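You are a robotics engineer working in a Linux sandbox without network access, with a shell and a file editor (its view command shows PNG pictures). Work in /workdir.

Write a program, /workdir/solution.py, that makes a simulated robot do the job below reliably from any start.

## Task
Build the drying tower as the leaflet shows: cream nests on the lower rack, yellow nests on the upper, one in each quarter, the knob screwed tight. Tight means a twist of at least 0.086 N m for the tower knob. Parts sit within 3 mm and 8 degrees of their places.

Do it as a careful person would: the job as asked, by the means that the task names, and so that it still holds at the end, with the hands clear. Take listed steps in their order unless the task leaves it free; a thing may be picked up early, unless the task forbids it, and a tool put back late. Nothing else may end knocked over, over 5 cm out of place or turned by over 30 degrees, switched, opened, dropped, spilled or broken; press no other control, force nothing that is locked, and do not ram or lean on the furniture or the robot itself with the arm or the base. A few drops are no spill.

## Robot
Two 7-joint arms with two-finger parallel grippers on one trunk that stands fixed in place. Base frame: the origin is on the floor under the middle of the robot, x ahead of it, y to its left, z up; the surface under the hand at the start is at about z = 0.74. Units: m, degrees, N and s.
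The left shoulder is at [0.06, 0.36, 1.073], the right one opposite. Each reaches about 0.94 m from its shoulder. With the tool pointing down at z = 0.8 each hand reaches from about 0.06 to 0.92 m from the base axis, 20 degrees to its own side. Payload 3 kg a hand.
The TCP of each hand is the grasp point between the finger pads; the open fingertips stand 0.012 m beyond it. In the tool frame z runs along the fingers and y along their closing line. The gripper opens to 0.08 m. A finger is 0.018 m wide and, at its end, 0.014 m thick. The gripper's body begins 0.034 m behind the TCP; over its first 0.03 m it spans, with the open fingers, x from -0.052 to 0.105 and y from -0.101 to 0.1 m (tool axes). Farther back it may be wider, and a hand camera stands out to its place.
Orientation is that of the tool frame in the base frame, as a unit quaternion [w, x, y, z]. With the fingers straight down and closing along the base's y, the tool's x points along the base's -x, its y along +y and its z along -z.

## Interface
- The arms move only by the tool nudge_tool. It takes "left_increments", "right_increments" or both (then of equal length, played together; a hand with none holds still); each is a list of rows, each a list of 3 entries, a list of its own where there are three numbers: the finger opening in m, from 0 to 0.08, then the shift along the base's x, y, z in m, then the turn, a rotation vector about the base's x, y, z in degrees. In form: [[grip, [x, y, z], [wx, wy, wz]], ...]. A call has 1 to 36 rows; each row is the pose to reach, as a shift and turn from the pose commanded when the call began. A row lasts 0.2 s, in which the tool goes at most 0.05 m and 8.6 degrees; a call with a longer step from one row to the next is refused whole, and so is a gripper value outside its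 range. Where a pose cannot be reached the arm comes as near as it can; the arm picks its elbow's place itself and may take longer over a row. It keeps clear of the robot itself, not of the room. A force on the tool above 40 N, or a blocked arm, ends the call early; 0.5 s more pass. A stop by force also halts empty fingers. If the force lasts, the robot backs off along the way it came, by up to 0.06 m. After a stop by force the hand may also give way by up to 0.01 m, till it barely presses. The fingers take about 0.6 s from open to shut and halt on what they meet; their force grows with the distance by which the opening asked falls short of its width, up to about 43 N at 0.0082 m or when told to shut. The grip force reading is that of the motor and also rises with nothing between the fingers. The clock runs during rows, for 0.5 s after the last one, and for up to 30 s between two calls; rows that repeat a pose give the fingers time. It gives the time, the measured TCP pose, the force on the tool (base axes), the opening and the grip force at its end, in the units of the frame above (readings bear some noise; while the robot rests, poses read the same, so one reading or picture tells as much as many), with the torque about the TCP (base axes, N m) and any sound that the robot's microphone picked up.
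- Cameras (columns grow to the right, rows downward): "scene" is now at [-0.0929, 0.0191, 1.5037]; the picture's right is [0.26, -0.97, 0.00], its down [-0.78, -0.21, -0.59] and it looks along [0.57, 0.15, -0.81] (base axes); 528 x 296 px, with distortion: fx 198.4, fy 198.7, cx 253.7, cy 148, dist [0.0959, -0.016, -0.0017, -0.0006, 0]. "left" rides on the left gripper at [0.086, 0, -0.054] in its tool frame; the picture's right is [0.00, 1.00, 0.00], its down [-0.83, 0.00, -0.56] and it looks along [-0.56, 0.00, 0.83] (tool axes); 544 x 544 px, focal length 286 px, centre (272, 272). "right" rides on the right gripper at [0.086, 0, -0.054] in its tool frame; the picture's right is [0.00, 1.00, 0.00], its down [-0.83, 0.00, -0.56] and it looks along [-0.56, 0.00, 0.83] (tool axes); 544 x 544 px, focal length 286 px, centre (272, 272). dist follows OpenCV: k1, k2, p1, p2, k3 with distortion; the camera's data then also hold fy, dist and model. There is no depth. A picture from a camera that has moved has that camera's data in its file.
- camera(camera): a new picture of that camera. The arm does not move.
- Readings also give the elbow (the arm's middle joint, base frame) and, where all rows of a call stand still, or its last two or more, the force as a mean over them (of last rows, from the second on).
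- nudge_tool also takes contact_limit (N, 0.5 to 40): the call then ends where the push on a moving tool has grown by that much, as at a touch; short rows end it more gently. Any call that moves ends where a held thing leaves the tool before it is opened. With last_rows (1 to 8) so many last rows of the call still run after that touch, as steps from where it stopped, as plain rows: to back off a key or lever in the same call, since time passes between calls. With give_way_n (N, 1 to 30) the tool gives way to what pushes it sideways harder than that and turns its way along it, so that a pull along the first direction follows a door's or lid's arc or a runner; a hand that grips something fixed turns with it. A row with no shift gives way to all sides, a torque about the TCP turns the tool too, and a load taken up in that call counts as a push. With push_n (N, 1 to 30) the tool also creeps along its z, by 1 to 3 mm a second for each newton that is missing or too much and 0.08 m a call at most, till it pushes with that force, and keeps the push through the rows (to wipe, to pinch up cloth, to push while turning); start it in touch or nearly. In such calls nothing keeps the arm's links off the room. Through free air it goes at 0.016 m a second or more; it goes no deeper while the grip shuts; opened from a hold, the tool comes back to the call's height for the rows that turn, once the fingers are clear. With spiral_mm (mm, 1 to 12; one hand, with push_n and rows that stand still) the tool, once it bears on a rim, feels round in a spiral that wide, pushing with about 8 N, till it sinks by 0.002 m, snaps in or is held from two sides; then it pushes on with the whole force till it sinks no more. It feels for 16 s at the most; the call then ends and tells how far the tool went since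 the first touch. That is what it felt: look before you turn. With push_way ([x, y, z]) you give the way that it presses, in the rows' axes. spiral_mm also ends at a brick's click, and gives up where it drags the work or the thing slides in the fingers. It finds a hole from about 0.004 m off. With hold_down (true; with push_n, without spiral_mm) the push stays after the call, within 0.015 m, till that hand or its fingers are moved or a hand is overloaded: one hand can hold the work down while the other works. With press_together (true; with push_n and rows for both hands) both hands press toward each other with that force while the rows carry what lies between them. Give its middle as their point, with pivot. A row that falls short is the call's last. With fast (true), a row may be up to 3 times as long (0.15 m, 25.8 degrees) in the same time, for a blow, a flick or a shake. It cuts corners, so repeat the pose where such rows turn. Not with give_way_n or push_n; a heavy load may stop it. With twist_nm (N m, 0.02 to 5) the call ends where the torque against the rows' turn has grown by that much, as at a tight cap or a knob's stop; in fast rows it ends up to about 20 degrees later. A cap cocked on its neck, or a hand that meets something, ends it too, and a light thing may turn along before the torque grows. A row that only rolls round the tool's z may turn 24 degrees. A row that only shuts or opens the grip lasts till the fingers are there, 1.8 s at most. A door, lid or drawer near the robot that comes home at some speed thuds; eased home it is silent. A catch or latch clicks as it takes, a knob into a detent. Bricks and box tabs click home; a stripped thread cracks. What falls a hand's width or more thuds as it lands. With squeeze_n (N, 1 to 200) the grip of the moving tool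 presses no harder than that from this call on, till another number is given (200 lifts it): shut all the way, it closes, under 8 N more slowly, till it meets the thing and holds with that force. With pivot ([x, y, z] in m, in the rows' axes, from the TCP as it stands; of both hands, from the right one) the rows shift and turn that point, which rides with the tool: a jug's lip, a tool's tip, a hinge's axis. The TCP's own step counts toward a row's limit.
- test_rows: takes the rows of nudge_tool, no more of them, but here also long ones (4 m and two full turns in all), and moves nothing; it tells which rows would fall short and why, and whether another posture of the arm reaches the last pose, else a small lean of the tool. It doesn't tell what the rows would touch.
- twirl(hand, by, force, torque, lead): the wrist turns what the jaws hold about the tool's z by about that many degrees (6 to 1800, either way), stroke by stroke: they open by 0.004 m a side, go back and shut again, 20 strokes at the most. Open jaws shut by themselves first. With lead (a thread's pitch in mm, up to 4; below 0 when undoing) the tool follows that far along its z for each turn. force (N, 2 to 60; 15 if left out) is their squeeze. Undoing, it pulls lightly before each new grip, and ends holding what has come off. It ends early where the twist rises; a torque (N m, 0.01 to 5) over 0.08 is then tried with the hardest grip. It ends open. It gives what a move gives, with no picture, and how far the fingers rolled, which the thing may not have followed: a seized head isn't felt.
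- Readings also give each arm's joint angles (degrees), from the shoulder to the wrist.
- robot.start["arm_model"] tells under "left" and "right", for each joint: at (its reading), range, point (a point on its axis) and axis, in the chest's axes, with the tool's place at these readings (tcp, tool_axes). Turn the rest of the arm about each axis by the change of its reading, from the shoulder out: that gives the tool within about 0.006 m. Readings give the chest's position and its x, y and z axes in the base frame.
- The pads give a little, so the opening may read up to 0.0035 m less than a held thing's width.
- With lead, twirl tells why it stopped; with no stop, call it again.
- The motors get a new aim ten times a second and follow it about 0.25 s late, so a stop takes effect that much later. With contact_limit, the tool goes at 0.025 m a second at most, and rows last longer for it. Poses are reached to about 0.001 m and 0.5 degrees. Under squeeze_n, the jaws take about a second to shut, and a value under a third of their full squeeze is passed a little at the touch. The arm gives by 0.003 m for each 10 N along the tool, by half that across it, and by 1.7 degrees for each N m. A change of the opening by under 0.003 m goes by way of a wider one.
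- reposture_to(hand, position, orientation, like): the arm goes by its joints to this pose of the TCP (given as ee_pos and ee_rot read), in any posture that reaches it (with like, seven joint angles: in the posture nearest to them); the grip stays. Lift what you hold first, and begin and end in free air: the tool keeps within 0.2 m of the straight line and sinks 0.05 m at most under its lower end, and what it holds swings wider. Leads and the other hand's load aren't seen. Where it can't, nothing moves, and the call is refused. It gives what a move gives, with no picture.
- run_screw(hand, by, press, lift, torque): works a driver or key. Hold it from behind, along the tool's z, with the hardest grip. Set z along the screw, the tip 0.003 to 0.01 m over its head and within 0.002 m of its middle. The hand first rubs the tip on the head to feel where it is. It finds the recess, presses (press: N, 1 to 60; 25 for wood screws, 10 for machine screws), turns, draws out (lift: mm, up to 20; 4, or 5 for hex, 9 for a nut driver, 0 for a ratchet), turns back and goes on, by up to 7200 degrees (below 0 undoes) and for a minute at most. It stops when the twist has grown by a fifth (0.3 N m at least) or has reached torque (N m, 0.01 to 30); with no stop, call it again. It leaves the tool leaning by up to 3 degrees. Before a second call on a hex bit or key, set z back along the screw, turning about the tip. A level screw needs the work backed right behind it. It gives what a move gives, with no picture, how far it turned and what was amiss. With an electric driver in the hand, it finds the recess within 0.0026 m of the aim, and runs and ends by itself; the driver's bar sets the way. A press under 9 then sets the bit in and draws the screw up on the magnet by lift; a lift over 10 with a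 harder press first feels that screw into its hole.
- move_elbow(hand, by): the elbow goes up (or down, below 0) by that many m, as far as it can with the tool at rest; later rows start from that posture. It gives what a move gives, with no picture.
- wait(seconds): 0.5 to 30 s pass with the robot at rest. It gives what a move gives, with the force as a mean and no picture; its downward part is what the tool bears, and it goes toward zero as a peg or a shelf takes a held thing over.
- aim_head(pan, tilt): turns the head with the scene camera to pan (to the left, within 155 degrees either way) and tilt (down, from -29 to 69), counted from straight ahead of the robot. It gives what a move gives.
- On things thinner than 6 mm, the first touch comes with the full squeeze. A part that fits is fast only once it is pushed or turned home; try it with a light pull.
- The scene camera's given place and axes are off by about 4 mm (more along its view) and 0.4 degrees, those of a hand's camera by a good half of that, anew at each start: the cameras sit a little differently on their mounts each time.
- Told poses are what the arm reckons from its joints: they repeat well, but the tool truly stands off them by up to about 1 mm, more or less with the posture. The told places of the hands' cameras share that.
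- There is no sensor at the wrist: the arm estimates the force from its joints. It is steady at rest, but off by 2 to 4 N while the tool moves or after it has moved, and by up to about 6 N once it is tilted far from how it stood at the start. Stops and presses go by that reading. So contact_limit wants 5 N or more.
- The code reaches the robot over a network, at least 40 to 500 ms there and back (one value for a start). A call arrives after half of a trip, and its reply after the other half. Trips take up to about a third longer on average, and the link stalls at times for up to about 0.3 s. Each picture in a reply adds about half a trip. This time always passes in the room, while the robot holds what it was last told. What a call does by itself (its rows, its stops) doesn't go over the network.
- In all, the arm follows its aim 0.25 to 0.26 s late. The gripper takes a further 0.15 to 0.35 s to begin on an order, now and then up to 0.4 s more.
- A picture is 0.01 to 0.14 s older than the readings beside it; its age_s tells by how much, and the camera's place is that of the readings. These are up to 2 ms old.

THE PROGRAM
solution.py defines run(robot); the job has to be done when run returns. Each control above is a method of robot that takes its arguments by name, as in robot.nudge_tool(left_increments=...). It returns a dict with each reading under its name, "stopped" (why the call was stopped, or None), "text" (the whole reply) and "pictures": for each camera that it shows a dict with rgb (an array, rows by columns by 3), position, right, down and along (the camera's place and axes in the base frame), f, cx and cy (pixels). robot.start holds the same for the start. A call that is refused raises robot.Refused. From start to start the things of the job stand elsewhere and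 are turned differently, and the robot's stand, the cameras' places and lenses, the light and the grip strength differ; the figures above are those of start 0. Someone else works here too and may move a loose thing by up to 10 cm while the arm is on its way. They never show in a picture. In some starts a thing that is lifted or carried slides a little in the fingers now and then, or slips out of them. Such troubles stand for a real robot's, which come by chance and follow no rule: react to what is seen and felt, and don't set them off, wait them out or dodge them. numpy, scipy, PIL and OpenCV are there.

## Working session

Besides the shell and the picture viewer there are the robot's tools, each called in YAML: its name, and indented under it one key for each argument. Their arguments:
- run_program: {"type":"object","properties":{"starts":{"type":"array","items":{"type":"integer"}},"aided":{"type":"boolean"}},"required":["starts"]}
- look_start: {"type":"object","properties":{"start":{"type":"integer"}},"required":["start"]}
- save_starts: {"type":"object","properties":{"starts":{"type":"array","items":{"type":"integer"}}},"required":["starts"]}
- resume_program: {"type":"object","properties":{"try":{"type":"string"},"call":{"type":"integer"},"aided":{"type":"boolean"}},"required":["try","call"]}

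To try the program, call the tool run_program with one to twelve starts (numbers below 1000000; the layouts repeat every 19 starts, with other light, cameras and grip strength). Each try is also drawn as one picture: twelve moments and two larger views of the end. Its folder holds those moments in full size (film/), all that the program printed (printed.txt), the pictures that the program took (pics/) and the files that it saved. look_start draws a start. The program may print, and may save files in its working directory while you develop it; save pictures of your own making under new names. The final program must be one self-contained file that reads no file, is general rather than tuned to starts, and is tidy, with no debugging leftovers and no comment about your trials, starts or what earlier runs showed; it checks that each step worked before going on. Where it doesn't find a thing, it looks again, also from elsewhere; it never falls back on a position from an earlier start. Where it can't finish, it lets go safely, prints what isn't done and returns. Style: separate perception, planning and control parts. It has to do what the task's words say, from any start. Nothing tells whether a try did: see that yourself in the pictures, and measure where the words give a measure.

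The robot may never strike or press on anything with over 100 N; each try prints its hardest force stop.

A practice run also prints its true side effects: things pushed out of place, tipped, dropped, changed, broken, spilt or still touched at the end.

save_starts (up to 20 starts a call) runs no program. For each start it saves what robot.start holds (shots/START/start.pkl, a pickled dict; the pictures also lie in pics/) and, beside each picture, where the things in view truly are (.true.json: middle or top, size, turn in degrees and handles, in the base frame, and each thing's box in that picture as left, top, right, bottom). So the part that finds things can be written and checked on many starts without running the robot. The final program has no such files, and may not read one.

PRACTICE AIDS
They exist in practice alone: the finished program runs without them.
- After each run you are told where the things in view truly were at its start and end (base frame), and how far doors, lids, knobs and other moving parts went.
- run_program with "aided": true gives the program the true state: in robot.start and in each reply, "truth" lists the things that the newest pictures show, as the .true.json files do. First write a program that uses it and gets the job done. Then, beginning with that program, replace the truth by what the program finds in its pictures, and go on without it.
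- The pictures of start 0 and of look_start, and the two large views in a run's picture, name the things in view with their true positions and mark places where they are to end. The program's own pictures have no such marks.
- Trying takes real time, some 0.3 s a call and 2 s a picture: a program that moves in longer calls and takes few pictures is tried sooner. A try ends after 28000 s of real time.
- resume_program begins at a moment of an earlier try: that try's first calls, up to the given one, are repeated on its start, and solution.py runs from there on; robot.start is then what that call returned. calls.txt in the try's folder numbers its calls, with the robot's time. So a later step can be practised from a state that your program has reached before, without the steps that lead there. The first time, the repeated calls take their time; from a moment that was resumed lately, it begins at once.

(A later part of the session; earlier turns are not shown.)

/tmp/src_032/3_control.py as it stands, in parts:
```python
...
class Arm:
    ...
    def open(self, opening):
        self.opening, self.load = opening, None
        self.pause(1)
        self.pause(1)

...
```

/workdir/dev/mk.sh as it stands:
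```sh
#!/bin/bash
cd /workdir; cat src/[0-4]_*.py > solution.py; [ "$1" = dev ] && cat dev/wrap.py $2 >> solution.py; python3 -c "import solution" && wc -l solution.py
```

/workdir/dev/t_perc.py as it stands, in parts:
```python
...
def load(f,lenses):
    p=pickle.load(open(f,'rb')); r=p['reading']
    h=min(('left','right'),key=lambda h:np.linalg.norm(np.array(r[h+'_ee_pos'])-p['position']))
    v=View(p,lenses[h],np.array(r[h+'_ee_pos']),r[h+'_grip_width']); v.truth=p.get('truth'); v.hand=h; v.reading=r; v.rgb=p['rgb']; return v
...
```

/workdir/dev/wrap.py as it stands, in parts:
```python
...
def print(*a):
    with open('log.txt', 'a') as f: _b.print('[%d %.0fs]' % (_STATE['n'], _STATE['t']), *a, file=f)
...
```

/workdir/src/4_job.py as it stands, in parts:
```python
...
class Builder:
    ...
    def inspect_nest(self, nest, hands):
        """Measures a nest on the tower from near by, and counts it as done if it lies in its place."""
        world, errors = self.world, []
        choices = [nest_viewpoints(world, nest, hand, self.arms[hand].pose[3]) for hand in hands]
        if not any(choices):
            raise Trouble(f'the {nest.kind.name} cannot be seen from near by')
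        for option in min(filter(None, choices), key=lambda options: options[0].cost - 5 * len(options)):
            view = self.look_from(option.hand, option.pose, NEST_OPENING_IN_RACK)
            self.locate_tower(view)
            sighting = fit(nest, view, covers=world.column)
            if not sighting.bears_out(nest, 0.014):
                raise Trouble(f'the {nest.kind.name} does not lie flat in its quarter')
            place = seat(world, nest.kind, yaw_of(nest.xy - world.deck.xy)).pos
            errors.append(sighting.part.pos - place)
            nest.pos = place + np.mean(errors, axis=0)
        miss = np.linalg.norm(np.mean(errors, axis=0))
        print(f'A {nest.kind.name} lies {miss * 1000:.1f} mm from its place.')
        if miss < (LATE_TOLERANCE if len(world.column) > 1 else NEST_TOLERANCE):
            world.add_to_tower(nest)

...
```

run_program:
  starts: [231,232,233,234,235,236,237,239,245,248]
  aided: true

```text
start 231: the program ran to its end; ended at 951 s after 412 calls; force stops 0; side effects: none; picture: runs/033_start231/film.png
truly, at the start (base frame, m): tower foot middle [0.567, -0.051, 0.796], turned -59.0 degrees; pink mesh rack middle [0.47, 0.324, 0.75], turned -91.0 degrees; cream steamed nest middle [0.494, -0.353, 0.748], turned 138.0 degrees; cream steamed nest middle [0.742, -0.122, 0.748], turned 9.0 degrees; cream steamed nest middle [0.568, -0.243, 0.748], turned 118.0 degrees; cream steamed nest middle [0.79, -0.259, 0.748], turned -17.0 degrees; pink mesh rack middle [0.688, 0.266, 0.75], turned -92.0 degrees; yellow steamed nest middle [0.648, -0.305, 0.748], turned 88.0 degrees; yellow steamed nest middle [0.398, -0.277, 0.748], turned -82.0 degrees; yellow steamed nest middle [0.419,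 -0.141, 0.748], turned 103.0 degrees; yellow steamed nest middle [0.752, 0.121, 0.748], turned -170.0 degrees; bamboo spacer middle [0.408, 0.123, 0.757], turned 31.0 degrees; tower knob middle [0.502, 0.148, 0.757], turned -6.0 degrees; ribbed sleeve middle [0.6, 0.48, 0.759], turned -90.0 degrees; slotted ribbon die middle [0.49, 0.48, 0.747], turned -60.0 degrees; pipe barrel middle [0.67, 0.57, 0.792], turned -90.0 degrees
truly, at the end (base frame, m): tower foot middle [0.567, -0.049, 0.796], turned -64.0 degrees; pink mesh rack middle [0.567, -0.049, 0.828], turned -95.0 degrees; cream steamed nest middle [0.601, -0.089, 0.776], turned 159.0 degrees; cream steamed nest middle [0.533, -0.009, 0.776], turned 148.0 degrees; cream steamed nest middle [0.526, -0.083, 0.776], turned 153.0 degrees; pink mesh rack middle [0.567, -0.049, 0.774], turned -95.0 degrees; yellow steamed nest middle [0.533, -0.009, 0.83], turned 88.0 degrees; yellow steamed nest middle [0.6, -0.088, 0.83], turned -83.0 degrees; yellow steamed nest middle [0.607, -0.016, 0.83], turned 113.0 degrees; yellow steamed nest middle [0.526, -0.083, 0.83], turned 70.0 degrees; tower knob middle [0.567, -0.049, 0.855], turned -24.0 degrees; slotted ribbon die middle [0.49, 0.48, 0.747], turned -60.0 degrees; brass noodle die middle [0.45, 0.56, 0.747], turned -90.0 degrees; ribbed sleeve middle [0.6, 0.48, 0.759], turned -90.0 degrees; lock ring middle [0.45, 0.65, 0.748], turned -90.0 degrees; pipe barrel middle [0.67, 0.57, 0.792], turned -90.0 degrees
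troubles 1 | [412 951s] The tower is built and its knob is tight. | cpu 41

start 232: the program ran to its end; ended at 1068 s after 456 calls; force stops 0; side effects: none; picture: runs/033_start232/film.png
truly, at the start (base frame, m): tower foot middle [0.652, 0.087, 0.796], turned -60.0 degrees; pink mesh rack middle [0.421, 0.39, 0.75], turned -95.0 degrees; cream steamed nest middle [0.393, -0.087, 0.748], turned 61.0 degrees; cream steamed nest middle [0.479, 0.025, 0.748], turned -165.0 degrees; cream steamed nest middle [0.497, 0.101, 0.748], turned 90.0 degrees; cream steamed nest middle [0.566, -0.099, 0.748], turned -80.0 degrees; pink mesh rack middle [0.633, 0.355, 0.75], turned -72.0 degrees; yellow steamed nest middle [0.553, -0.185, 0.748], turned -111.0 degrees; yellow steamed nest middle [0.344, -0.192, 0.748], turned 132.0 degrees; yellow steamed nest middle [0.659, -0.135, 0.748], turned 27.0 degrees; yellow steamed nest middle [0.621, -0.269, 0.748], turned -32.0 degrees; bamboo spacer middle [0.392, 0.08, 0.757], turned 79.0 degrees; tower knob middle [0.334, 0.112, 0.757], turned 107.0 degrees; ribbed sleeve middle [0.55, 0.58, 0.759], turned -90.0 degrees; slotted ribbon die middle [0.44, 0.58, 0.747], turned -60.0 degrees; pipe barrel middle [0.62, 0.67, 0.792], turned -90.0 degrees
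truly, at the end (base frame, m): tower foot middle [0.631, 0.076, 0.796], turned -69.0 degrees; pink mesh rack middle [0.631, 0.076, 0.828], turned -98.0 degrees; cream steamed nest middle [0.663, 0.035, 0.776], turned 57.0 degrees; cream steamed nest middle [0.59, 0.045, 0.776], turned -23.0 degrees; cream steamed nest middle [0.6, 0.12, 0.776], turned -64.0 degrees; pink mesh rack middle [0.631, 0.076, 0.774], turned -98.0 degrees; yellow steamed nest middle [0.662, 0.035, 0.83], turned -122.0 degrees; yellow steamed nest middle [0.588, 0.045, 0.83], turned 118.0 degrees; yellow steamed nest middle [0.599, 0.118, 0.83], turned 4.0 degrees; yellow steamed nest middle [0.672, 0.106, 0.83], turned 87.0 degrees; tower knob middle [0.631, 0.076, 0.855], turned 84.0 degrees; slotted ribbon die middle [0.44, 0.58, 0.747], turned -60.0 degrees; lid middle [0.638, -0.6, 0.888], turned -90.0 degrees; ribbed sleeve middle [0.55, 0.58, 0.759], turned -90.0 degrees; brass noodle die middle [0.4, 0.66, 0.747], turned -90.0 degrees; sample tin middle [0.638, -0.6, 0.84], turned -90.0 degrees
troubles 0 | [456 1068s] The tower is built and its knob is tight. | cpu 42

start 233: the program ran to its end; ended at 2034 s after 922 calls; force stops 0; side effects: none; picture: runs/033_start233/film.png
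truly, at the start (base frame, m): tower foot middle [0.789, 0.085, 0.796], turned 158.0 degrees; pink mesh rack middle [0.538, 0.293, 0.75], turned 111.0 degrees; cream steamed nest middle [0.516, -0.069, 0.748], turned -159.0 degrees; cream steamed nest middle [0.718, -0.074, 0.748], turned -64.0 degrees; cream steamed nest middle [0.511, -0.288, 0.748], turned -122.0 degrees; cream steamed nest middle [0.772, -0.264, 0.748], turned -19.0 degrees; pink mesh rack middle [0.792, 0.34, 0.75], turned -80.0 degrees; yellow steamed nest middle [0.594, -0.155, 0.748], turned -161.0 degrees; yellow steamed nest middle [0.82, -0.149, 0.748], turned -175.0 degrees; yellow steamed nest middle [0.677, -0.186, 0.748], turned -112.0 degrees; yellow steamed nest middle [0.652, 0.037, 0.748], turned 0.0 degrees; bamboo spacer middle [0.628, 0.1, 0.757], turned 155.0 degrees; tower knob middle [0.545, 0.072, 0.757], turned -90.0 degrees; slotted ribbon die middle [0.59, 0.53, 0.747], turned -60.0 degrees
truly, at the end (base frame, m): tower foot middle [0.656, 0.043, 0.796], turned 153.0 degrees; pink mesh rack middle [0.656, 0.044, 0.774], turned 84.0 degrees; cream steamed nest middle [0.689, 0.001, 0.776], turned 120.0 degrees; cream steamed nest middle [0.615, 0.009, 0.776], turned -47.0 degrees; cream steamed nest middle [0.622, 0.085, 0.776], turned -19.0 degrees; pink mesh rack middle [0.656, 0.043, 0.828], turned -96.0 degrees; yellow steamed nest middle [0.697, 0.077, 0.83], turned -160.0 degrees; yellow steamed nest middle [0.623, 0.084, 0.83], turned -135.0 degrees; yellow steamed nest middle [0.617, 0.011, 0.83], turned -120.0 degrees; yellow steamed nest middle [0.689, 0.002, 0.83], turned -17.0 degrees; tower knob middle [0.656, 0.043, 0.855], turned -17.0 degrees;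 slotted ribbon die middle [0.59, 0.53, 0.747], turned -60.0 degrees; brass noodle die middle [0.55, 0.61, 0.747], turned -90.0 degrees; lock ring middle [0.55, 0.7, 0.748], turned -90.0 degrees; ribbed sleeve middle [0.7, 0.53, 0.759], turned -90.0 degrees
troubles 6 | [922 2034s] The tower is built and its knob is tight. | cpu 124

start 234: the program ran to its end; ended at 1294 s after 566 calls; force stops 0; side effects: none; picture: runs/033_start234/film.png
truly, at the start (base frame, m): tower foot middle [0.679, -0.023, 0.796], turned 88.0 degrees; pink mesh rack middle [0.525, 0.304, 0.75], turned -84.0 degrees; cream steamed nest middle [0.455, -0.1, 0.748], turned 88.0 degrees; cream steamed nest middle [0.611, -0.299, 0.748], turned -102.0 degrees; cream steamed nest middle [0.519, -0.231, 0.748], turned -106.0 degrees; cream steamed nest middle [0.532, 0.103, 0.748], turned -4.0 degrees; pink mesh rack middle [0.738, 0.271, 0.75], turned -73.0 degrees; yellow steamed nest middle [0.781, -0.22, 0.748], turned -22.0 degrees; yellow steamed nest middle [0.436, -0.244, 0.748], turned -40.0 degrees; yellow steamed nest middle [0.802, -0.001, 0.748], turned -124.0 degrees; yellow steamed nest middle [0.814, -0.11, 0.748], turned -105.0 degrees; bamboo spacer middle [0.615, -0.147, 0.757], turned -177.0 degrees; tower knob middle [0.43, 0.025, 0.757], turned -27.0 degrees; ribbed sleeve middle [0.65, 0.53, 0.759], turned -90.0 degrees; slotted ribbon die middle [0.54, 0.53, 0.747], turned -60.0 degrees; pipe barrel middle [0.72, 0.62, 0.792], turned -90.0 degrees
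truly, at the end (base frame, m): tower foot middle [0.581, 0.004, 0.796], turned 43.0 degrees; pink mesh rack middle [0.582, 0.004, 0.774], turned -136.0 degrees; cream steamed nest middle [0.53, 0.004, 0.776], turned 147.0 degrees; cream steamed nest middle [0.582, -0.05, 0.776], turned -75.0 degrees; pink mesh rack middle [0.582, 0.004, 0.828], turned -136.0 degrees; yellow steamed nest middle [0.58, -0.047, 0.83], turned -104.0 degrees; yellow steamed nest middle [0.584, 0.056, 0.83], turned -93.0 degrees; yellow steamed nest middle [0.532, 0.005, 0.83], turned -83.0 degrees; yellow steamed nest middle [0.633, 0.002, 0.83], turned -75.0 degrees; tower knob middle [0.581, 0.004, 0.855], turned -97.0 degrees; slotted ribbon die middle [0.54, 0.53, 0.747], turned -60.0 degrees; brass noodle die middle [0.5, 0.61, 0.747], turned -90.0 degrees; ribbed sleeve middle [0.65, 0.53, 0.759], turned -90.0 degrees; lock ring middle [0.5, 0.7, 0.748], turned -90.0 degrees
troubles 2 | [566 1294s] The tower is built and its knob is tight. | cpu 51

start 235: the program ran to its end; ended at 992 s after 424 calls; force stops 0; side effects: none; picture: runs/033_start235/film.png
truly, at the start (base frame, m): tower foot middle [0.642, -0.087, 0.796], turned 98.0 degrees; pink mesh rack middle [0.416, 0.223, 0.75], turned -93.0 degrees; cream steamed nest middle [0.505, 0.031, 0.748], turned 106.0 degrees; cream steamed nest middle [0.46, -0.053, 0.748], turned -34.0 degrees; cream steamed nest middle [0.527, -0.341, 0.748], turned -123.0 degrees; cream steamed nest middle [0.69, -0.28, 0.748], turned -153.0 degrees; pink mesh rack middle [0.653, 0.142, 0.75], turned -90.0 degrees; yellow steamed nest middle [0.362, -0.039, 0.748], turned 133.0 degrees; yellow steamed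 nest middle [0.438, -0.384, 0.748], turned 166.0 degrees; yellow steamed nest middle [0.609, -0.356, 0.748], turned 179.0 degrees; yellow steamed nest middle [0.501, -0.227, 0.748], turned 149.0 degrees; bamboo spacer middle [0.376, 0.036, 0.757], turned -107.0 degrees; tower knob middle [0.421, -0.234, 0.757], turned -95.0 degrees; ribbed sleeve middle [0.55, 0.43, 0.759], turned -90.0 degrees; slotted ribbon die middle [0.44, 0.43, 0.747], turned -60.0 degrees; leaflet middle [0.879, -0.094, 0.873], turned -88.0 degrees
truly, at the end (base frame, m): tower foot middle [0.641, -0.089, 0.796], turned 95.0 degrees; pink mesh rack middle [0.642, -0.088, 0.828], turned -93.0 degrees; cream steamed nest middle [0.678, -0.127, 0.776], turned 99.0 degrees; cream steamed nest middle [0.607, -0.049, 0.776], turned -150.0 degrees; cream steamed nest middle [0.602, -0.124, 0.776], turned 79.0 degrees; pink mesh rack middle [0.641, -0.088, 0.774], turned -92.0 degrees; yellow steamed nest middle [0.68, -0.053, 0.83], turned 138.0 degrees; yellow steamed nest middle [0.678, -0.126, 0.83], turned 179.0 degrees; yellow steamed nest middle [0.606, -0.05, 0.83], turned -178.0 degrees; yellow steamed nest middle [0.604, -0.123, 0.83], turned -41.0 degrees; tower knob middle [0.641, -0.089, 0.855], turned -114.0 degrees; slotted ribbon die middle [0.44, 0.43, 0.747], turned -60.0 degrees; brass noodle die middle [0.4, 0.51, 0.747], turned -90.0 degrees; ribbed sleeve middle [0.55, 0.43, 0.759], turned -90.0 degrees; lock ring middle [0.4, 0.6, 0.748], turned -90.0 degrees; pipe barrel middle [0.62, 0.52, 0.792], turned -90.0 degrees
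troubles 0 | [424 992s] The tower is built and its knob is tight. | cpu 37

start 236: the program ran to its end; ended at 1044 s after 455 calls; force stops 0; side effects: none; picture: runs/033_start236/film.png
truly, at the start (base frame, m): tower foot middle [0.63, 0.0, 0.796], turned -112.0 degrees; pink mesh rack middle [0.58, 0.251, 0.75], turned -86.0 degrees; cream steamed nest middle [0.485, -0.141, 0.748], turned -21.0 degrees; cream steamed nest middle [0.631, -0.361, 0.748], turned -119.0 degrees; cream steamed nest middle [0.712, -0.258, 0.748], turned -91.0 degrees; cream steamed nest middle [0.774, -0.028, 0.748], turned 15.0 degrees; pink mesh rack middle [0.793, 0.205, 0.75], turned 5.0 degrees; yellow steamed nest middle [0.647, -0.161, 0.748], turned 168.0 degrees; yellow steamed nest middle [0.529, -0.242, 0.748], turned 177.0 degrees; yellow steamed nest middle [0.783, -0.196, 0.748], turned 84.0 degrees; yellow steamed nest middle [0.905, -0.299, 0.748], turned 74.0 degrees; bamboo spacer middle [0.488, -0.057, 0.757], turned 37.0 degrees; tower knob middle [0.636, -0.276, 0.757], turned -138.0 degrees
truly, at the end (base frame, m): tower foot middle [0.63, -0.002, 0.796], turned -112.0 degrees; pink mesh rack middle [0.63, -0.002, 0.774], turned -91.0 degrees; cream steamed nest middle [0.592, -0.039, 0.776], turned 166.0 degrees; cream steamed nest middle [0.667, -0.041, 0.776], turned -106.0 degrees; cream steamed nest middle [0.592, 0.036, 0.776], turned -122.0 degrees; pink mesh rack middle [0.63, -0.002, 0.828], turned -1.0 degrees; yellow steamed nest middle [0.666, -0.041, 0.83], turned 51.0 degrees; yellow steamed nest middle [0.592, 0.034, 0.83], turned -169.0 degrees; yellow steamed nest middle [0.667, 0.034, 0.83], turned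 97.0 degrees; yellow steamed nest middle [0.591, -0.039, 0.83], turned 8.0 degrees; tower knob middle [0.63, -0.002, 0.855], turned -154.0 degrees; brass noodle die middle [0.55, 0.56, 0.747], turned -90.0 degrees; slotted ribbon die middle [0.59, 0.48, 0.747], turned -60.0 degrees; lock ring middle [0.55, 0.65, 0.748], turned -90.0 degrees; ribbed sleeve middle [0.7, 0.48, 0.759], turned -90.0 degrees
troubles 0 | [455 1044s] The tower is built and its knob is tight. | cpu 40

start 237: the program ran to its end; ended at 1679 s after 784 calls; force stops 0; side effects: none; picture: runs/033_start237/film.png
truly, at the start (base frame, m): tower foot middle [0.548, 0.047, 0.796], turned -95.0 degrees; pink mesh rack middle [0.414, 0.372, 0.75], turned -12.0 degrees; cream steamed nest middle [0.41, 0.019, 0.748], turned 159.0 degrees; cream steamed nest middle [0.684, -0.118, 0.748], turned 107.0 degrees; cream steamed nest middle [0.45, -0.242, 0.748], turned 160.0 degrees; cream steamed nest middle [0.73, -0.233, 0.748], turned 68.0 degrees; pink mesh rack middle [0.652, 0.284, 0.75], turned -91.0 degrees; yellow steamed nest middle [0.632, -0.211, 0.748], turned 3.0 degrees; yellow steamed nest middle [0.451, -0.089, 0.748], turned 15.0 degrees; yellow steamed nest middle [0.365, -0.238, 0.748], turned -97.0 degrees; yellow steamed nest middle [0.583, -0.083, 0.748], turned -168.0 degrees; bamboo spacer middle [0.518, 0.194, 0.757], turned 167.0 degrees; tower knob middle [0.391, 0.133, 0.757], turned 37.0 degrees; ribbed sleeve middle [0.55, 0.53, 0.759], turned -90.0 degrees; slotted ribbon die middle [0.44, 0.53, 0.747], turned -60.0 degrees; leaflet middle [0.869, 0.05, 0.873], turned -90.0 degrees
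truly, at the end (base frame, m): tower foot middle [0.545, 0.049, 0.796], turned -103.0 degrees; pink mesh rack middle [0.545, 0.049, 0.828], turned -7.0 degrees; cream steamed nest middle [0.503, 0.016, 0.776], turned 27.0 degrees; cream steamed nest middle [0.513, 0.092, 0.776], turned 147.0 degrees; pink mesh rack middle [0.545, 0.049, 0.774], turned -97.0 degrees; yellow steamed nest middle [0.515, 0.09, 0.83], turned -21.0 degrees; yellow steamed nest middle [0.504, 0.017, 0.83], turned 131.0 degrees; yellow steamed nest middle [0.578, 0.008, 0.83], turned -109.0 degrees; yellow steamed nest middle [0.587, 0.081, 0.83], turned 130.0 degrees; tower knob middle [0.545, 0.049, 0.855], turned 13.0 degrees; slotted ribbon die middle [0.44, 0.53, 0.747], turned -60.0 degrees; brass noodle die middle [0.4, 0.61, 0.747], turned -90.0 degrees; ribbed sleeve middle [0.55, 0.53, 0.759], turned -90.0 degrees; lid middle [0.638, -0.65, 0.888], turned -90.0 degrees; sample tin middle [0.638, -0.65, 0.84], turned -90.0 degrees; lock ring middle [0.4, 0.7, 0.748], turned -90.0 degrees
troubles 1 | [784 1679s] The tower is built and its knob is tight. | cpu 65

start 239: the program ran to its end; ended at 1233 s after 535 calls; force stops 0; side effects: none; picture: runs/033_start239/film.png
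truly, at the start (base frame, m): tower foot middle [0.55, 0.063, 0.796], turned -76.0 degrees; pink mesh rack middle [0.369, 0.381, 0.75], turned 4.0 degrees; cream steamed nest middle [0.621, -0.064, 0.748], turned 1.0 degrees; cream steamed nest middle [0.361, -0.152, 0.748], turned 142.0 degrees; cream steamed nest middle [0.472, -0.287, 0.748], turned 29.0 degrees; cream steamed nest middle [0.651, -0.261, 0.748], turned -113.0 degrees; pink mesh rack middle [0.584, 0.37, 0.75], turned 3.0 degrees; yellow steamed nest middle [0.327, 0.147, 0.748], turned -51.0 degrees; yellow steamed nest middle [0.415, 0.056, 0.748], turned -80.0 degrees; yellow steamed nest middle [0.368, -0.256, 0.748], turned -16.0 degrees; yellow steamed nest middle [0.447, -0.106, 0.748], turned 76.0 degrees; bamboo spacer middle [0.427, 0.166, 0.757], turned 65.0 degrees; tower knob middle [0.398, -0.033, 0.757], turned -132.0 degrees; leaflet middle [0.828, 0.033, 0.873], turned -91.0 degrees; sunflower oil bottle middle [0.808, -0.55, 0.936], turned -80.0 degrees; lid middle [0.588, -0.65, 0.888], turned -90.0 degrees
truly, at the end (base frame, m): tower foot middle [0.551, 0.061, 0.796], turned -78.0 degrees; pink mesh rack middle [0.551, 0.061, 0.828], turned 88.0 degrees; cream steamed nest middle [0.512, 0.023, 0.776], turned 84.0 degrees; cream steamed nest middle [0.517, 0.1, 0.776], turned -69.0 degrees; pink mesh rack middle [0.551, 0.061, 0.774], turned 88.0 degrees; yellow steamed nest middle [0.59, 0.097, 0.83], turned -58.0 degrees; yellow steamed nest middle [0.587, 0.023, 0.83], turned -11.0 degrees; yellow steamed nest middle [0.515, 0.1, 0.83], turned -23.0 degrees; yellow steamed nest middle [0.513, 0.024, 0.83], turned -160.0 degrees; tower knob middle [0.551, 0.061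, 0.855], turned -149.0 degrees; slotted ribbon die middle [0.39, 0.53, 0.747], turned -60.0 degrees; ribbed sleeve middle [0.5, 0.53, 0.759], turned -90.0 degrees; lid middle [0.588, -0.65, 0.888], turned -90.0 degrees; brass noodle die middle [0.35, 0.61, 0.747], turned -90.0 degrees; sample tin middle [0.588, -0.65, 0.84], turned -90.0 degrees; pipe barrel middle [0.57, 0.62, 0.792], turned -90.0 degrees
troubles 4 | [535 1233s] The tower is built and its knob is tight. | cpu 59

start 245: the program ran to its end; ended at 1136 s after 473 calls; force stops 0; side effects: none; picture: runs/033_start245/film.png
truly, at the start (base frame, m): tower foot middle [0.727, 0.018, 0.796], turned 31.0 degrees; pink mesh rack middle [0.517, 0.352, 0.75], turned -85.0 degrees; cream steamed nest middle [0.472, 0.049, 0.748], turned 79.0 degrees; cream steamed nest middle [0.492, -0.097, 0.748], turned -127.0 degrees; cream steamed nest middle [0.638, -0.155, 0.748], turned -104.0 degrees; cream steamed nest middle [0.777, -0.132, 0.748], turned -1.0 degrees; pink mesh rack middle [0.727, 0.28, 0.75], turned -86.0 degrees; yellow steamed nest middle [0.577, 0.076, 0.748], turned -179.0 degrees; yellow steamed nest middle [0.712, -0.206, 0.748], turned -178.0 degrees; yellow steamed nest middle [0.466, -0.208, 0.748], turned 56.0 degrees; yellow steamed nest middle [0.803, -0.288, 0.748], turned 31.0 degrees; bamboo spacer middle [0.588, 0.017, 0.757], turned 152.0 degrees; tower knob middle [0.59, 0.177, 0.757], turned 131.0 degrees; ribbed sleeve middle [0.65, 0.53, 0.759], turned -90.0 degrees; slotted ribbon die middle [0.54, 0.53, 0.747], turned -60.0 degrees; pipe barrel middle [0.72, 0.62, 0.792], turned -90.0 degrees
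truly, at the end (base frame, m): tower foot middle [0.682, 0.0, 0.796], turned 19.0 degrees; pink mesh rack middle [0.682, 0.0, 0.828], turned -102.0 degrees; cream steamed nest middle [0.638, -0.03, 0.776], turned 63.0 degrees; cream steamed nest middle [0.653, 0.045, 0.776], turned -84.0 degrees; cream steamed nest middle [0.711, -0.045, 0.776], turned 89.0 degrees; pink mesh rack middle [0.682, 0.0, 0.774], turned -102.0 degrees; yellow steamed nest middle [0.71, -0.043, 0.83], turned 148.0 degrees; yellow steamed nest middle [0.653, 0.045, 0.83], turned 166.0 degrees; yellow steamed nest middle [0.727, 0.029, 0.83], turned 40.0 degrees; yellow steamed nest middle [0.641, -0.027, 0.83], turned -58.0 degrees; tower knob middle [0.682, 0.0, 0.855], turned 106.0 degrees; slotted ribbon die middle [0.54, 0.53, 0.747], turned -60.0 degrees; brass noodle die middle [0.5, 0.61, 0.747], turned -90.0 degrees; ribbed sleeve middle [0.65, 0.53, 0.759], turned -90.0 degrees; lock ring middle [0.5, 0.7, 0.748], turned -90.0 degrees
troubles 0 | [473 1136s] The tower is built and its knob is tight. | cpu 40

start 248: the program ran to its end; ended at 1129 s after 458 calls; force stops 0; side effects: none; picture: runs/033_start248/film.png
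truly, at the start (base frame, m): tower foot middle [0.474, 0.124, 0.796], turned -100.0 degrees; pink mesh rack middle [0.335, 0.395, 0.75], turned 100.0 degrees; cream steamed nest middle [0.374, -0.079, 0.748], turned 109.0 degrees; cream steamed nest middle [0.672, 0.143, 0.748], turned 85.0 degrees; cream steamed nest middle [0.357, -0.19, 0.748], turned -151.0 degrees; cream steamed nest middle [0.472, -0.188, 0.748], turned 34.0 degrees; pink mesh rack middle [0.569, 0.389, 0.75], turned -86.0 degrees; yellow steamed nest middle [0.561, -0.082, 0.748], turned 17.0 degrees; yellow steamed nest middle [0.328, 0.164, 0.748], turned 155.0 degrees; yellow steamed nest middle [0.646, 0.013, 0.748], turned -51.0 degrees; yellow steamed nest middle [0.692, -0.133, 0.748], turned 122.0 degrees; bamboo spacer middle [0.328, 0.024, 0.757], turned -100.0 degrees; tower knob middle [0.535, -0.002, 0.757], turned -150.0 degrees; ribbed sleeve middle [0.5, 0.63, 0.759], turned -90.0 degrees; slotted ribbon die middle [0.39, 0.63, 0.747], turned -60.0 degrees; pipe barrel middle [0.57, 0.72, 0.792], turned -90.0 degrees
truly, at the end (base frame, m): pink mesh rack middle [0.472, 0.124, 0.828], turned 82.0 degrees; cream steamed nest middle [0.43, 0.091, 0.776], turned 177.0 degrees; pink mesh rack middle [0.472, 0.124, 0.774], turned -97.0 degrees; yellow steamed nest middle [0.432, 0.094, 0.83], turned -23.0 degrees; yellow steamed nest middle [0.504, 0.082, 0.83], turned 117.0 degrees; yellow steamed nest middle [0.515, 0.156, 0.83], turned -24.0 degrees; yellow steamed nest middle [0.442, 0.166, 0.83], turned 159.0 degrees; tower knob middle [0.472, 0.125, 0.855], turned 153.0 degrees; lid middle [0.588, -0.55, 0.888], turned -90.0 degrees; sample tin middle [0.588, -0.55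, 0.84], turned -90.0 degrees; slotted ribbon die middle [0.39, 0.63, 0.747], turned -60.0 degrees; ribbed sleeve middle [0.5, 0.63, 0.759], turned -90.0 degrees; brass noodle die middle [0.35, 0.71, 0.747], turned -90.0 degrees; lid middle [0.808, -0.45, 1.067], turned -80.0 degrees; pipe barrel middle [0.57, 0.72, 0.792], turned -90.0 degrees
troubles 1 | [458 1129s] The tower is built and its knob is tight. | cpu 42
```

```bash
cd /workdir; dev/mk.sh; for s in 231 232 233 234 235 236 237 239 245 248; do echo "== $s"; grep -h Trouble runs/033_start$s/log.txt | cut -c1-110; sed -n '/rose to the torque/,$p' runs/033_start$s/log.txt | sed 's/A yellow nest lies//; s/mm from its place.//; s/\[[0-9]* [0-9]*s\]//' | cut -c1-40 | tr '\n' '|'; echo; done; echo; grep -v "^.*stock" runs/033_start237/log.txt | cut -c1-100 | head -70
```

```text
1929 solution.py
== 231
[127 248s] Trouble: the cream nest slipped out of the fingers.
 STOPPED twirl the twist at the wrist ro|  1.0 | FORCED RELAY [ 0.605 -0.015  0.822]|  0.6 |  0.5 | FORCED RELAY [ 0.6   -0.09   0.822]|  0.9 |  0.6 | STOPPED nudge_tool stopped in row 1 (le|  1.5 | The tower is built and its knob is tigh|
== 232
 STOPPED twirl the twist at the wrist ro|  1.4 |  0.4 | FORCED RELAY [0.663 0.033 0.822]|  1.1 |  0.9 | FORCED RELAY [0.674 0.106 0.822]|  1.4 |  1.1 | FORCED SURVEY| stock [('yel', 0.599, 0.119, 0.822), ('|  1.5 |  1.0 |  1.3 |  1.1 | The tower is built and its knob is tigh|
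== 233
[38 100s] Trouble: the yellow nest is not where it was.
[160 322s] Trouble: the cream nest slipped out of the fingers.
[273 538s] Trouble: the cream nest slipped out of the fingers.
[365 723s] Trouble: the knob slipped out of the fingers.
[570 1196s] Trouble: the yellow nest slipped out of the fingers.
[598 1257s] Trouble: the yellow nest slipped out of the fingers.
 STOPPED twirl the twist at the wrist ro|  1.1 | FORCED RELAY [0.616 0.011 0.822]|  1.4 |  1.2 | FORCED RELAY [0.698 0.075 0.822]|  1.0 |  2.9 |  2.4 |  1.1 | FORCED SURVEY| stock [('yel', 0.701, 0.076, 0.822), ('|  1.0 |  0.8 |  1.4 |  2.3 | The tower is built and its knob is tigh|
== 234
[80 186s] Trouble: the tower is not where it was.
[480 1111s] Trouble: the hand touched something on its way to the yellow nest.
 STOPPED twirl the twist at the wrist ro|  1.0 | FORCED RELAY [0.584 0.055 0.822]|  2.6 |  3.4 |  2.9 |  0.8 |  2.7 |  2.0 | FORCED RELAY [0.531 0.005 0.822]| Trouble: the hand touched something on | stock [('yel', 0.582, -0.054, 0.822), (|  2.9 |  3.5 |  1.0 |  1.9 |  1.4 |  1.2 | The tower is built and its knob is tigh|
== 235
 STOPPED twirl the twist at the wrist ro|  0.5 |  0.3 | FORCED RELAY [ 0.681 -0.053  0.822]|  1.4 |  0.2 | FORCED RELAY [ 0.603 -0.124  0.822]|  1.0 |  1.1 | FORCED SURVEY| stock [('yel', 0.606, -0.049, 0.822), (|  0.5 |  2.0 |  0.9 |  1.0 | The tower is built and its knob is tigh|
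== 236
 STOPPED twirl the twist at the wrist ro|  1.3 | FORCED RELAY [0.668 0.033 0.822]|  1.8 |  0.5 | FORCED RELAY [ 0.666 -0.04   0.822]|  1.4 |  1.0 | STOPPED nudge_tool stopped in row 1 (le|  0.5 | FORCED SURVEY| stock [('yel', 0.666, -0.041, 0.822), (|  1.1 |  0.3 |  1.3 |  1.8 | The tower is built and its knob is tigh|
== 237
[174 356s] Trouble: the spacer slipped out of the fingers.
 STOPPED twirl the twist at the wrist ro|  0.3 |  1.6 | FORCED RELAY [0.514 0.093 0.822]|  1.0 |  1.2 | FORCED RELAY [0.505 0.018 0.822]|  2.7 |  2.8 |  2.6 |  2.8 |  2.5 |  3.6 |  3.3 |  3.1 |  2.9 |  3.1 |  3.0 |  2.9 |  2.7 |  3.4 | STOPPED nudge_tool stopped in row 1 (ri|  1.6 | FORCED SURVEY| stock [('yel', 0.586, 0.081, 0.822), ('|  0.5 |  1.2 |  2.5 |  1.8 |  2.7 |  0.4 | The tower is built and its knob is tigh|
== 239
[47 114s] Trouble: the rack slipped out of the fingers.
[74 171s] Trouble: the rack slipped out of the fingers.
[166 346s] Trouble: the cream nest slipped out of the fingers.
[491 1132s] Trouble: the yellow nest slipped out of the fingers.
 STOPPED twirl the twist at the wrist ro|  0.9 |  0.7 | FORCED RELAY [0.588 0.022 0.822]|  0.9 |  0.7 | FORCED RELAY [0.513 0.024 0.822]| STOPPED nudge_tool stopped in row 6 (le| Trouble: the yellow nest slipped out of| stock [('yel', 0.59, 0.096, 0.822), ('y|  0.8 |  0.8 | FORCED SURVEY|  0.3 |  0.9 | The tower is built and its knob is tigh|
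== 245
 STOPPED twirl the twist at the wrist ro|  1.3 |  1.4 | FORCED RELAY [ 0.711 -0.046  0.822]|  1.1 |  1.0 | FORCED RELAY [ 0.637 -0.029  0.822]| STOPPED nudge_tool stopped in row 1 (ri|  1.7 |  2.2 | FORCED SURVEY| stock [('yel', 0.727, 0.027, 0.822), ('|  1.3 |  2.3 |  1.2 |  1.5 | The tower is built and its knob is tigh|
== 248
[258 537s] Trouble: the yellow nest is not where it was.
 STOPPED twirl the twist at the wrist ro|  1.0 |  0.5 | FORCED RELAY [0.431 0.092 0.822]|  0.7 |  1.0 | FORCED RELAY [0.505 0.083 0.822]|  2.3 |  3.5 |  0.1 | The tower is built and its knob is tigh|

[52 128s] The rack went 9.2 mm down the rod.
[81 178s] A cream nest lies 1.1 mm from its place.
[102 219s] A cream nest lies 1.6 mm from its place.
[122 258s] A cream nest lies 2.0 mm from its place.
[143 297s] A cream nest lies 0.4 mm from its place.
[163 334s] A cream nest lies 0.9 mm from its place.
[173 354s] STOPPED nudge_tool stopped in row 6 (left hand): the held thing left the tool; the comman
[174 356s] Trouble: the spacer slipped out of the fingers.
[192 397s] fallen spacer [0.519 0.194 0.759] (array([0.519 , 0.1944, 0.7562]), array([0., 0., 1.]))
[200 423s] A cream nest lies 0.6 mm from its place.
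[210 452s] A cream nest lies 1.2 mm from its place.
[214 459s] A cream nest lies 1.6 mm from its place.
[222 480s] A cream nest lies 0.8 mm from its place.
[238 514s] The spacer went 8.6 mm down the rod.
[244 522s] Moving a yellow nest aside.
[276 584s] The rack went 8.9 mm down the rod.
[305 637s] A yellow nest lies 0.3 mm from its place.
[326 680s] A yellow nest lies 1.7 mm from its place.
[344 712s] A yellow nest lies 0.9 mm from its place.
[362 745s] A yellow nest lies 1.1 mm from its place.
[379 780s] The knob went 5.9 mm down the rod.
[382 945s] STOPPED twirl the twist at the wrist rose to the torque asked for
[399 984s] A yellow nest lies 0.3 mm from its place.
[403 992s] A yellow nest lies 1.6 mm from its place.
[403 992s] FORCED RELAY [0.514 0.093 0.822]
[411 1011s] A yellow nest lies 1.0 mm from its place.
[415 1018s] A yellow nest lies 1.2 mm from its place.
[415 1018s] FORCED RELAY [0.505 0.018 0.822]
[433 1048s] A yellow nest lies 2.7 mm from its place.
[455 1087s] A yellow nest lies 2.8 mm from its place.
[473 1117s] A yellow nest lies 2.6 mm from its place.
[491 1146s] A yellow nest lies 2.8 mm from its place.
[509 1176s] A yellow nest lies 2.5 mm from its place.
[530 1217s] A yellow nest lies 3.6 mm from its place.
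[550 1249s] A yellow nest lies 3.3 mm from its place.
[570 1285s] A yellow nest lies 3.1 mm from its place.
[589 1317s] A yellow nest lies 2.9 mm from its place.
[607 1345s] A yellow nest lies 3.1 mm from its place.
[625 1376s] A yellow nest lies 3.0 mm from its place.
[645 1408s] A yellow nest lies 2.9 mm from its place.
[663 1439s] A yellow nest lies 2.7 mm from its place.
[682 1469s] A yellow nest lies 3.4 mm from its place.
[687 1480s] STOPPED nudge_tool stopped in row 1 (right hand): the held thing left the tool; the comm
[700 1502s] A yellow nest lies 1.6 mm from its place.
[700 1502s] FORCED SURVEY
[719 1547s] A yellow nest lies 0.5 mm from its place.
[726 1564s] A yellow nest lies 1.2 mm from its place.
[732 1575s] A yellow nest lies 2.5 mm from its place.
[739 1595s] A yellow nest lies 1.8 mm from its place.
[762 1639s] A yellow nest lies 2.7 mm from its place.
[781 1670s] A yellow nest lies 0.4 mm from its place.
[784 1679s] The tower is built and its knob is tight.
```

```bash
cd /workdir; python3 - <<'EOF'
import pickle,numpy as np
for s in (231,232,233,234,235,236,237,239,245,248):
    L=pickle.load(open(f'runs/033_start{s}/calls.pkl','rb'))
    if s==231: print([t for t in L[-1][2]['truth'] if 'nest' in str(t)][:1])
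EOF
sed -n 1,30p dev/final.py | cut -c1-220
```

```text
[{'name': 'cream steamed nest', 'centre': [0.601, -0.089, 0.776], 'size': [0.051, 0.051, 0.016], 'yaw': 159.0, 'tilt': 0, 'foot_top_z': [0.768, 0.784]}]
"""final.py RUNS: each nest's true error against its rack, averaged over the pictures since it was last moved, and in the last picture."""
import sys
exec(open('/workdir/dev/replay.py').read())
allv=[]
for run in sys.argv[1:]:
    R=Replay(run); hist={}; racks={}
    for i,(n,kw,r) in enumerate(R.L):
        if n!='camera': continue
        T=r.get('truth') or []; fresh={}
        for t in T:
            if 'pink mesh' in t['name'] and round(t['centre'][2],3) in(.773,.774,.775,.827,.828,.829): fresh[t['centre'][2]>.8]=t
        for t in T:
            if 'steamed' in t['name'] and t['centre'][2]>.77:
                k=fresh.get(t['centre'][2]>.8)
                if not k: continue
                d=np.array(t['centre'][:2])-k['centre'][:2]
                if np.hypot(*d)>.08 or abs(t['centre'][2]-k['centre'][2]-.002)>.004: continue
                d=turn(-k['yaw']).apply(np.r_[d,0])[:2]; a=yaw_of(d); a+=wrap(45-a,90); e=(d-NEST_CIRCLE*heading(a))*1000
                hist.setdefault((t['name'][0],round(wrap(a))),[]).append((i,e,t['tilt']))
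    out=[]
    for key,h in sorted(hist.items()):
        e=np.mean([x[1] for x in h[-2:]],0); out.append('%s%.1f(%d)'%(key[0],np.hypot(*e),len(R.L)-h[-1][0])); allv.append(np.hypot(*e))
    print(run[-11:],' '.join(out))
print('n',len(allv),'rms %.2f'%np.sqrt(np.mean(np.square(allv))),'top',np.sort(allv)[-6:].round(1))
```

```bash
cd /workdir; export OMP_NUM_THREADS=1 OPENBLAS_NUM_THREADS=1; python3 dev/final.py 033_start231 033_start232 033_start233 033_start234 033_start235 033_start236 033_start237 033_start239 033_start245 033_start248; cat > /tmp/tr.py <<'EOF'
import pickle,sys,numpy as np
L=pickle.load(open(f'/workdir/runs/033_start{sys.argv[1]}/calls.pkl','rb')); a,b=int(sys.argv[2]),int(sys.argv[3]); xy=np.array(eval(sys.argv[4]))
for i in range(a,b):
    n,kw,r=L[i]; h='left' if ('left_increments' in kw or kw.get('camera')=='left' or kw.get('hand')=='left') else 'right'
    T=[t for t in r.get('truth') or [] if 'yellow' in t['name'] and np.linalg.norm(np.array(t['centre'][:2])-xy)<.02]
    K=[t for t in r.get('truth') or [] if 'knob' in t['name']]
    q=r[h+'_ee_rot']; from scipy.spatial.transform import Rotation as R
    yaw=np.degrees(np.arctan2(*R.from_quat(np.roll(q,-1)).as_matrix()[1::-1,1]))-90
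    rows=kw.get(h+'_increments')
    print(i,n[:5],h[0],{k:v for k,v in kw.items() if k in('contact_limit','squeeze_n')},rows and rows[0][0],np.round(r[h+'_ee_pos'],4),'%.0f'%yaw,r[h+'_grip_width'],np.round(r[h+'_force'],1),(r['stopped'] or '')[:60],[(t['centre'],t['tilt']) for t in T] if n=='camera' else '',[t['centre'][:2] for t in K] if n=='camera' else '')
EOF
python3 /tmp/tr.py 237 433 492 "(.505,.017)"; python3 /tmp/tr.py 237 682 701 "(.505,.017)"
```

```text
Traceback (most recent call last):
  File "/workdir/dev/final.py", line 6, in <module>
    R=Replay(run); hist={}; racks={}
  File "<string>", line 9, in __init__
FileNotFoundError: [Errno 2] No such file or directory: '033_start231/calls.pkl'
Traceback (most recent call last):
  File "/tmp/tr.py", line 7, in <module>
    q=r[h+'_ee_rot']; from scipy.spatial.transform import Rotation as R
      ~^^^^^^^^^^^^^
KeyError: 'left_ee_rot'
Traceback (most recent call last):
  File "/tmp/tr.py", line 7, in <module>
    q=r[h+'_ee_rot']; from scipy.spatial.transform import Rotation as R
      ~^^^^^^^^^^^^^
KeyError: 'right_ee_rot'
```

```bash
cd /workdir; export OMP_NUM_THREADS=1 OPENBLAS_NUM_THREADS=1; python3 dev/final.py runs/033_start2*; sed -i "s/^    q=r\[h+'_ee_rot'\]/    if n=='camera': print(i,'camera',h[0],[(t['centre'],t['tilt']) for t in T],[t['centre'][:2] for t in K]); continue\n    q=r[h+'_ee_rot']/" /tmp/tr.py; python3 /tmp/tr.py 237 433 492 "(.505,.017)"; python3 /tmp/tr.py 237 682 701 "(.505,.017)"
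```

```text
33_start231 c0.3(4) c0.8(4) c0.3(4) c1.5(4) y0.3(4) y0.8(4) y1.4(4) y0.8(4)
33_start232 c2.2(5) c1.1(5) c1.0(5) c0.6(5) y0.4(5) y1.2(5) y1.1(5) y1.8(5)
33_start233 c2.2(4) c0.2(4) c1.0(4) c2.0(4) y0.2(4) y2.1(4) y0.2(4) y1.0(4)
33_start234 c0.5(4) c1.0(4) c1.8(4) c1.2(4) y1.2(4) y2.5(4) y1.8(4) y1.8(4)
33_start235 c1.9(5) c0.6(5) c1.3(5) c1.0(5) y1.3(5) y1.0(5) y1.3(5) y1.0(5)
33_start236 c1.5(5) c0.6(5) c1.3(5) c0.5(5) y1.3(5) y1.3(5) y0.9(5) y2.3(5)
33_start237 c1.7(4) c0.9(4) c0.9(4) c1.8(4) y0.5(4) y0.8(4) y0.7(4) y2.4(4)
33_start239 c1.8(5) c1.6(5) c1.9(5) c2.3(5) y0.4(5) y0.6(5) y0.6(5) y1.3(5)
33_start245 c1.1(5) c1.4(5) c1.1(5) c2.5(5) y1.1(5) y3.4(5) y1.2(5) y1.1(5)
33_start248 c2.1(4) c0.9(4) c0.7(4) c1.5(4) y0.4(4) y1.1(4) y1.6(4) y2.5(4)
n 80 rms 1.41 top [2.3 2.4 2.5 2.5 2.5 3.4]
433 camera l [([0.506, 0.019, 0.83], 0)] [[0.545, 0.049]]
434 nudge l {} 0.06 [0.5065 0.0193 0.892 ] -140 0.0595 [1.3 0.7 0.7]   
435 camera l [([0.506, 0.019, 0.83], 0)] [[0.545, 0.049]]
436 nudge l {} 0.06 [0.5029 0.0181 0.8774] -140 0.0595 [ 1.8 -0.4  2. ]   
437 nudge l {'contact_limit': 6} 0.06 [0.5042 0.0168 0.8423] -140 0.0595 [ 1.1 -0.2  1.2]   
438 nudge l {'squeeze_n': 3} 0.0 [0.5042 0.017  0.8421] -140 0.0499 [ 0.8 -0.2  1.1]   
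439 nudge l {} 0.0 [0.5042 0.017  0.8421] -140 0.0499 [ 0.8 -0.2  1.2]   
440 nudge l {} 0.0 [0.5037 0.0174 0.8925] -140 0.0499 [ 1.4 -1.8  0.5]   
441 nudge l {} 0.0 [0.5048 0.0171 0.8878] -142 0.0499 [-0.8 -1.4  1.3]   
442 camera l [([0.507, 0.018, 0.876], 0)] [[0.545, 0.049]]
443 nudge l {} 0.0 [0.5037 0.0176 0.8659] -143 0.0499 [ 1.4 -1.3  1.9]   
444 nudge l {} 0.0 [0.503  0.016  0.8658] -142 0.0499 [ 1.7 -1.3  1.8]   
445 nudge l {} 0.0 [0.5037 0.0171 0.866 ] -142 0.0499 [ 0.2 -1.2  2.9]   
446 nudge l {'contact_limit': 5} 0.0 [0.5037 0.0179 0.8454] -142 0.0499 [ 2.1 -0.6  2. ]   
447 nudge l {} 0.06 [0.5037 0.0177 0.8451] -142 0.0601 [ 1.8 -0.9  2.9]   
448 nudge l {} 0.06 [0.5037 0.0177 0.8451] -142 0.0601 [ 1.8 -0.8  2.9]   
449 nudge l {} 0.06 [0.5036 0.018  0.8959] -142 0.0601 [ 0.4 -1.   1. ]   
450 nudge l {} 0.06 [0.5035 0.0168 0.8924] -182 0.0601 [ 0.7 -0.5  0.4]   
451 camera l [([0.506, 0.019, 0.83], 0)] [[0.545, 0.049]]
452 nudge l {} 0.06 [0.4556 0.0544 1.0595] -182 0.0601 [ 1.9 -1.6  0.2]   
453 repos l {} None [0.4558 0.0542 1.0601] -102 0.0601 [-0.2 -0.4  2.1]   
454 nudge l {} 0.06 [0.5034 0.017  0.8928] -102 0.0601 [-0.1 -0.5  0.7]   
455 camera l [([0.506, 0.019, 0.83], 0)] [[0.545, 0.049]]
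456 nudge l {} 0.06 [0.5057 0.0192 0.8929] -140 0.0601 [ 1.1 -1.8  1.7]   
457 camera l [([0.506, 0.019, 0.83], 0)] [[0.545, 0.049]]
458 nudge l {} 0.06 [0.5033 0.0177 0.8769] -140 0.0601 [ 1.1 -2.3  0.7]   
459 nudge l {'contact_limit': 6} 0.06 [0.503  0.0178 0.843 ] -140 0.0601 [ 1.3 -1.6  1.1]   
460 nudge l {'squeeze_n': 3} 0.0 [0.503  0.0178 0.8429] -140 0.0499 [ 2.  -1.7  0.7]   
461 nudge l {} 0.0 [0.5031 0.0178 0.8429] -140 0.0499 [ 2.  -1.7  0.8]   
462 nudge l {} 0.0 [0.5036 0.018  0.8925] -140 0.0499 [ 1.6 -1.   1.1]   
463 nudge l {} 0.0 [0.5037 0.0168 0.8885] -142 0.0499 [ 0.1  0.4 -0.7]   
464 camera l [([0.506, 0.018, 0.876], 0)] [[0.545, 0.049]]
465 nudge l {} 0.0 [0.5033 0.0171 0.8674] -142 0.0499 [-0.3 -0.7  0.6]   
466 nudge l {'contact_limit': 5} 0.0 [0.5039 0.017  0.8472] -143 0.0499 [-0.9  0.5  0.9]   
467 nudge l {} 0.06 [0.5035 0.0169 0.8473] -143 0.0598 [-1.1 -0.4  0.9]   
468 nudge l {} 0.06 [0.5034 0.0169 0.8471] -143 0.0598 [-1.1 -0.3  0.9]   
469 nudge l {} 0.06 [0.5033 0.0169 0.897 ] -143 0.0598 [1.8 0.4 0.6]   
470 nudge l {} 0.06 [0.5038 0.0175 0.8928] -182 0.0598 [ 0.2 -1.5  1.7]   
471 camera l [([0.506, 0.018, 0.83], 0)] [[0.545, 0.049]]
472 nudge l {} 0.06 [0.5031 0.0174 0.8923] -103 0.0598 [-1.3 -1.2  0.1]   
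473 camera l [([0.506, 0.018, 0.83], 0)] [[0.545, 0.049]]
474 nudge l {} 0.06 [0.506  0.0187 0.8926] -140 0.0598 [-1.5 -0.1  1.6]   
475 camera l [([0.506, 0.018, 0.83], 0)] [[0.545, 0.049]]
476 nudge l {} 0.06 [0.504  0.0174 0.8775] -140 0.0598 [-0.4 -1.1  2.8]   
477 nudge l {'contact_limit': 6} 0.06 [0.5034 0.0165 0.8422] -140 0.0598 [1.4 0.  1.1]   
478 nudge l {'squeeze_n': 3} 0.0 [0.5034 0.0166 0.8423] -140 0.0499 [ 1.3 -0.2  1.1]   
479 nudge l {} 0.0 [0.5034 0.0166 0.8422] -140 0.0499 [1.4 0.  0.9]   
480 nudge l {} 0.0 [0.503  0.0164 0.8928] -140 0.0499 [ 1.2 -2.   1.9]   
481 nudge l {} 0.0 [0.504  0.0167 0.8872] -142 0.0499 [-2.  -0.4  1.3]   
482 camera l [([0.507, 0.018, 0.875], 0)] [[0.545, 0.049]]
483 nudge l {} 0.0 [0.5026 0.0167 0.8659] -143 0.0499 [-3.  -0.8  2.5]   
484 nudge l {'contact_limit': 5} 0.0 [0.5035 0.0167 0.8455] -143 0.0496 [ 0.2 -2.2  0.4]   
485 nudge l {} 0.06 [0.5034 0.0167 0.8455] -143 0.0598 [ 0.6 -2.6  0.8]   
486 nudge l {} 0.06 [0.5034 0.0167 0.8455] -143 0.0598 [ 0.5 -2.8  0.8]   
487 nudge l {} 0.06 [0.5032 0.0162 0.8955] -143 0.0598 [-0.9  0.1  2.4]   
488 nudge l {} 0.06 [0.5037 0.0179 0.8926] -182 0.0598 [1.7 0.3 0.8]   
489 camera l [([0.506, 0.018, 0.83], 0)] [[0.545, 0.049]]
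490 nudge l {} 0.06 [0.5036 0.0162 0.8924] -103 0.0598 [ 0.9 -3.1  2.7]   
491 camera l [([0.506, 0.018, 0.83], 0)] [[0.545, 0.049]]
682 camera r [([0.505, 0.018, 0.83], 0)] [[0.545, 0.049]]
683 nudge r {} 0.06 [0.5163 0.0895 0.8925] -230 0.0598 [-1.3  0.  -1.2]   
684 camera r [([0.505, 0.018, 0.83], 0)] [[0.545, 0.049]]
685 nudge r {} 0.06 [0.5158 0.0923 0.8774] -230 0.0598 [ 0.1  0.3 -0.6]   
686 nudge r {'contact_limit': 6} 0.06 [0.5154 0.0921 0.842 ] -230 0.0598 [-1.2 -0.4 -1.1]   
687 nudge r {'squeeze_n': 3} 0.0 [0.5155 0.0921 0.8422] -230 0.0505 [-0.6 -0.2 -1.3] stopped in row 1 (right hand): the held thing left the tool;  
688 nudge r {} 0.0 [0.5155 0.0921 0.8422] -230 0.0493 [-0.3 -0.4 -1.5]   
689 nudge r {} 0.0 [0.516  0.0916 0.8923] -230 0.0493 [-0.1 -0.2 -1.9]   
690 nudge r {} 0.0 [0.5135 0.0918 0.8871] -232 0.0493 [-0.3  0.2 -0.9]   
691 camera r [([0.505, 0.018, 0.83], 0)] [[0.545, 0.049]]
692 nudge r {} 0.0 [0.5136 0.0919 0.8657] -232 0.0493 [-0.8  0.3 -0.2]   
693 nudge r {'contact_limit': 5} 0.0 [0.5138 0.0922 0.8459] -232 0.0493 [-1.8  0.  -1.1]   
694 nudge r {} 0.06 [0.5138 0.0922 0.846 ] -232 0.0605 [-1.6  0.9 -0.8]   
695 nudge r {} 0.06 [0.5138 0.0922 0.846 ] -232 0.0605 [-1.7  0.8 -0.6]   
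696 nudge r {} 0.06 [0.5138 0.0915 0.8958] -232 0.0605 [-1.6  0.2 -2.8]   
697 nudge r {} 0.06 [0.5141 0.0921 0.893 ] 87 0.0605 [-2.   1.5 -0.1]   
698 camera r [([0.505, 0.018, 0.83], 0)] [[0.545, 0.049]]
699 nudge r {} 0.06 [0.5139 0.0906 0.8926] -192 0.0605 [-0.2 -0.2 -0.6]   
700 camera r [([0.505, 0.018, 0.83], 0)] [[0.545, 0.049]]
```

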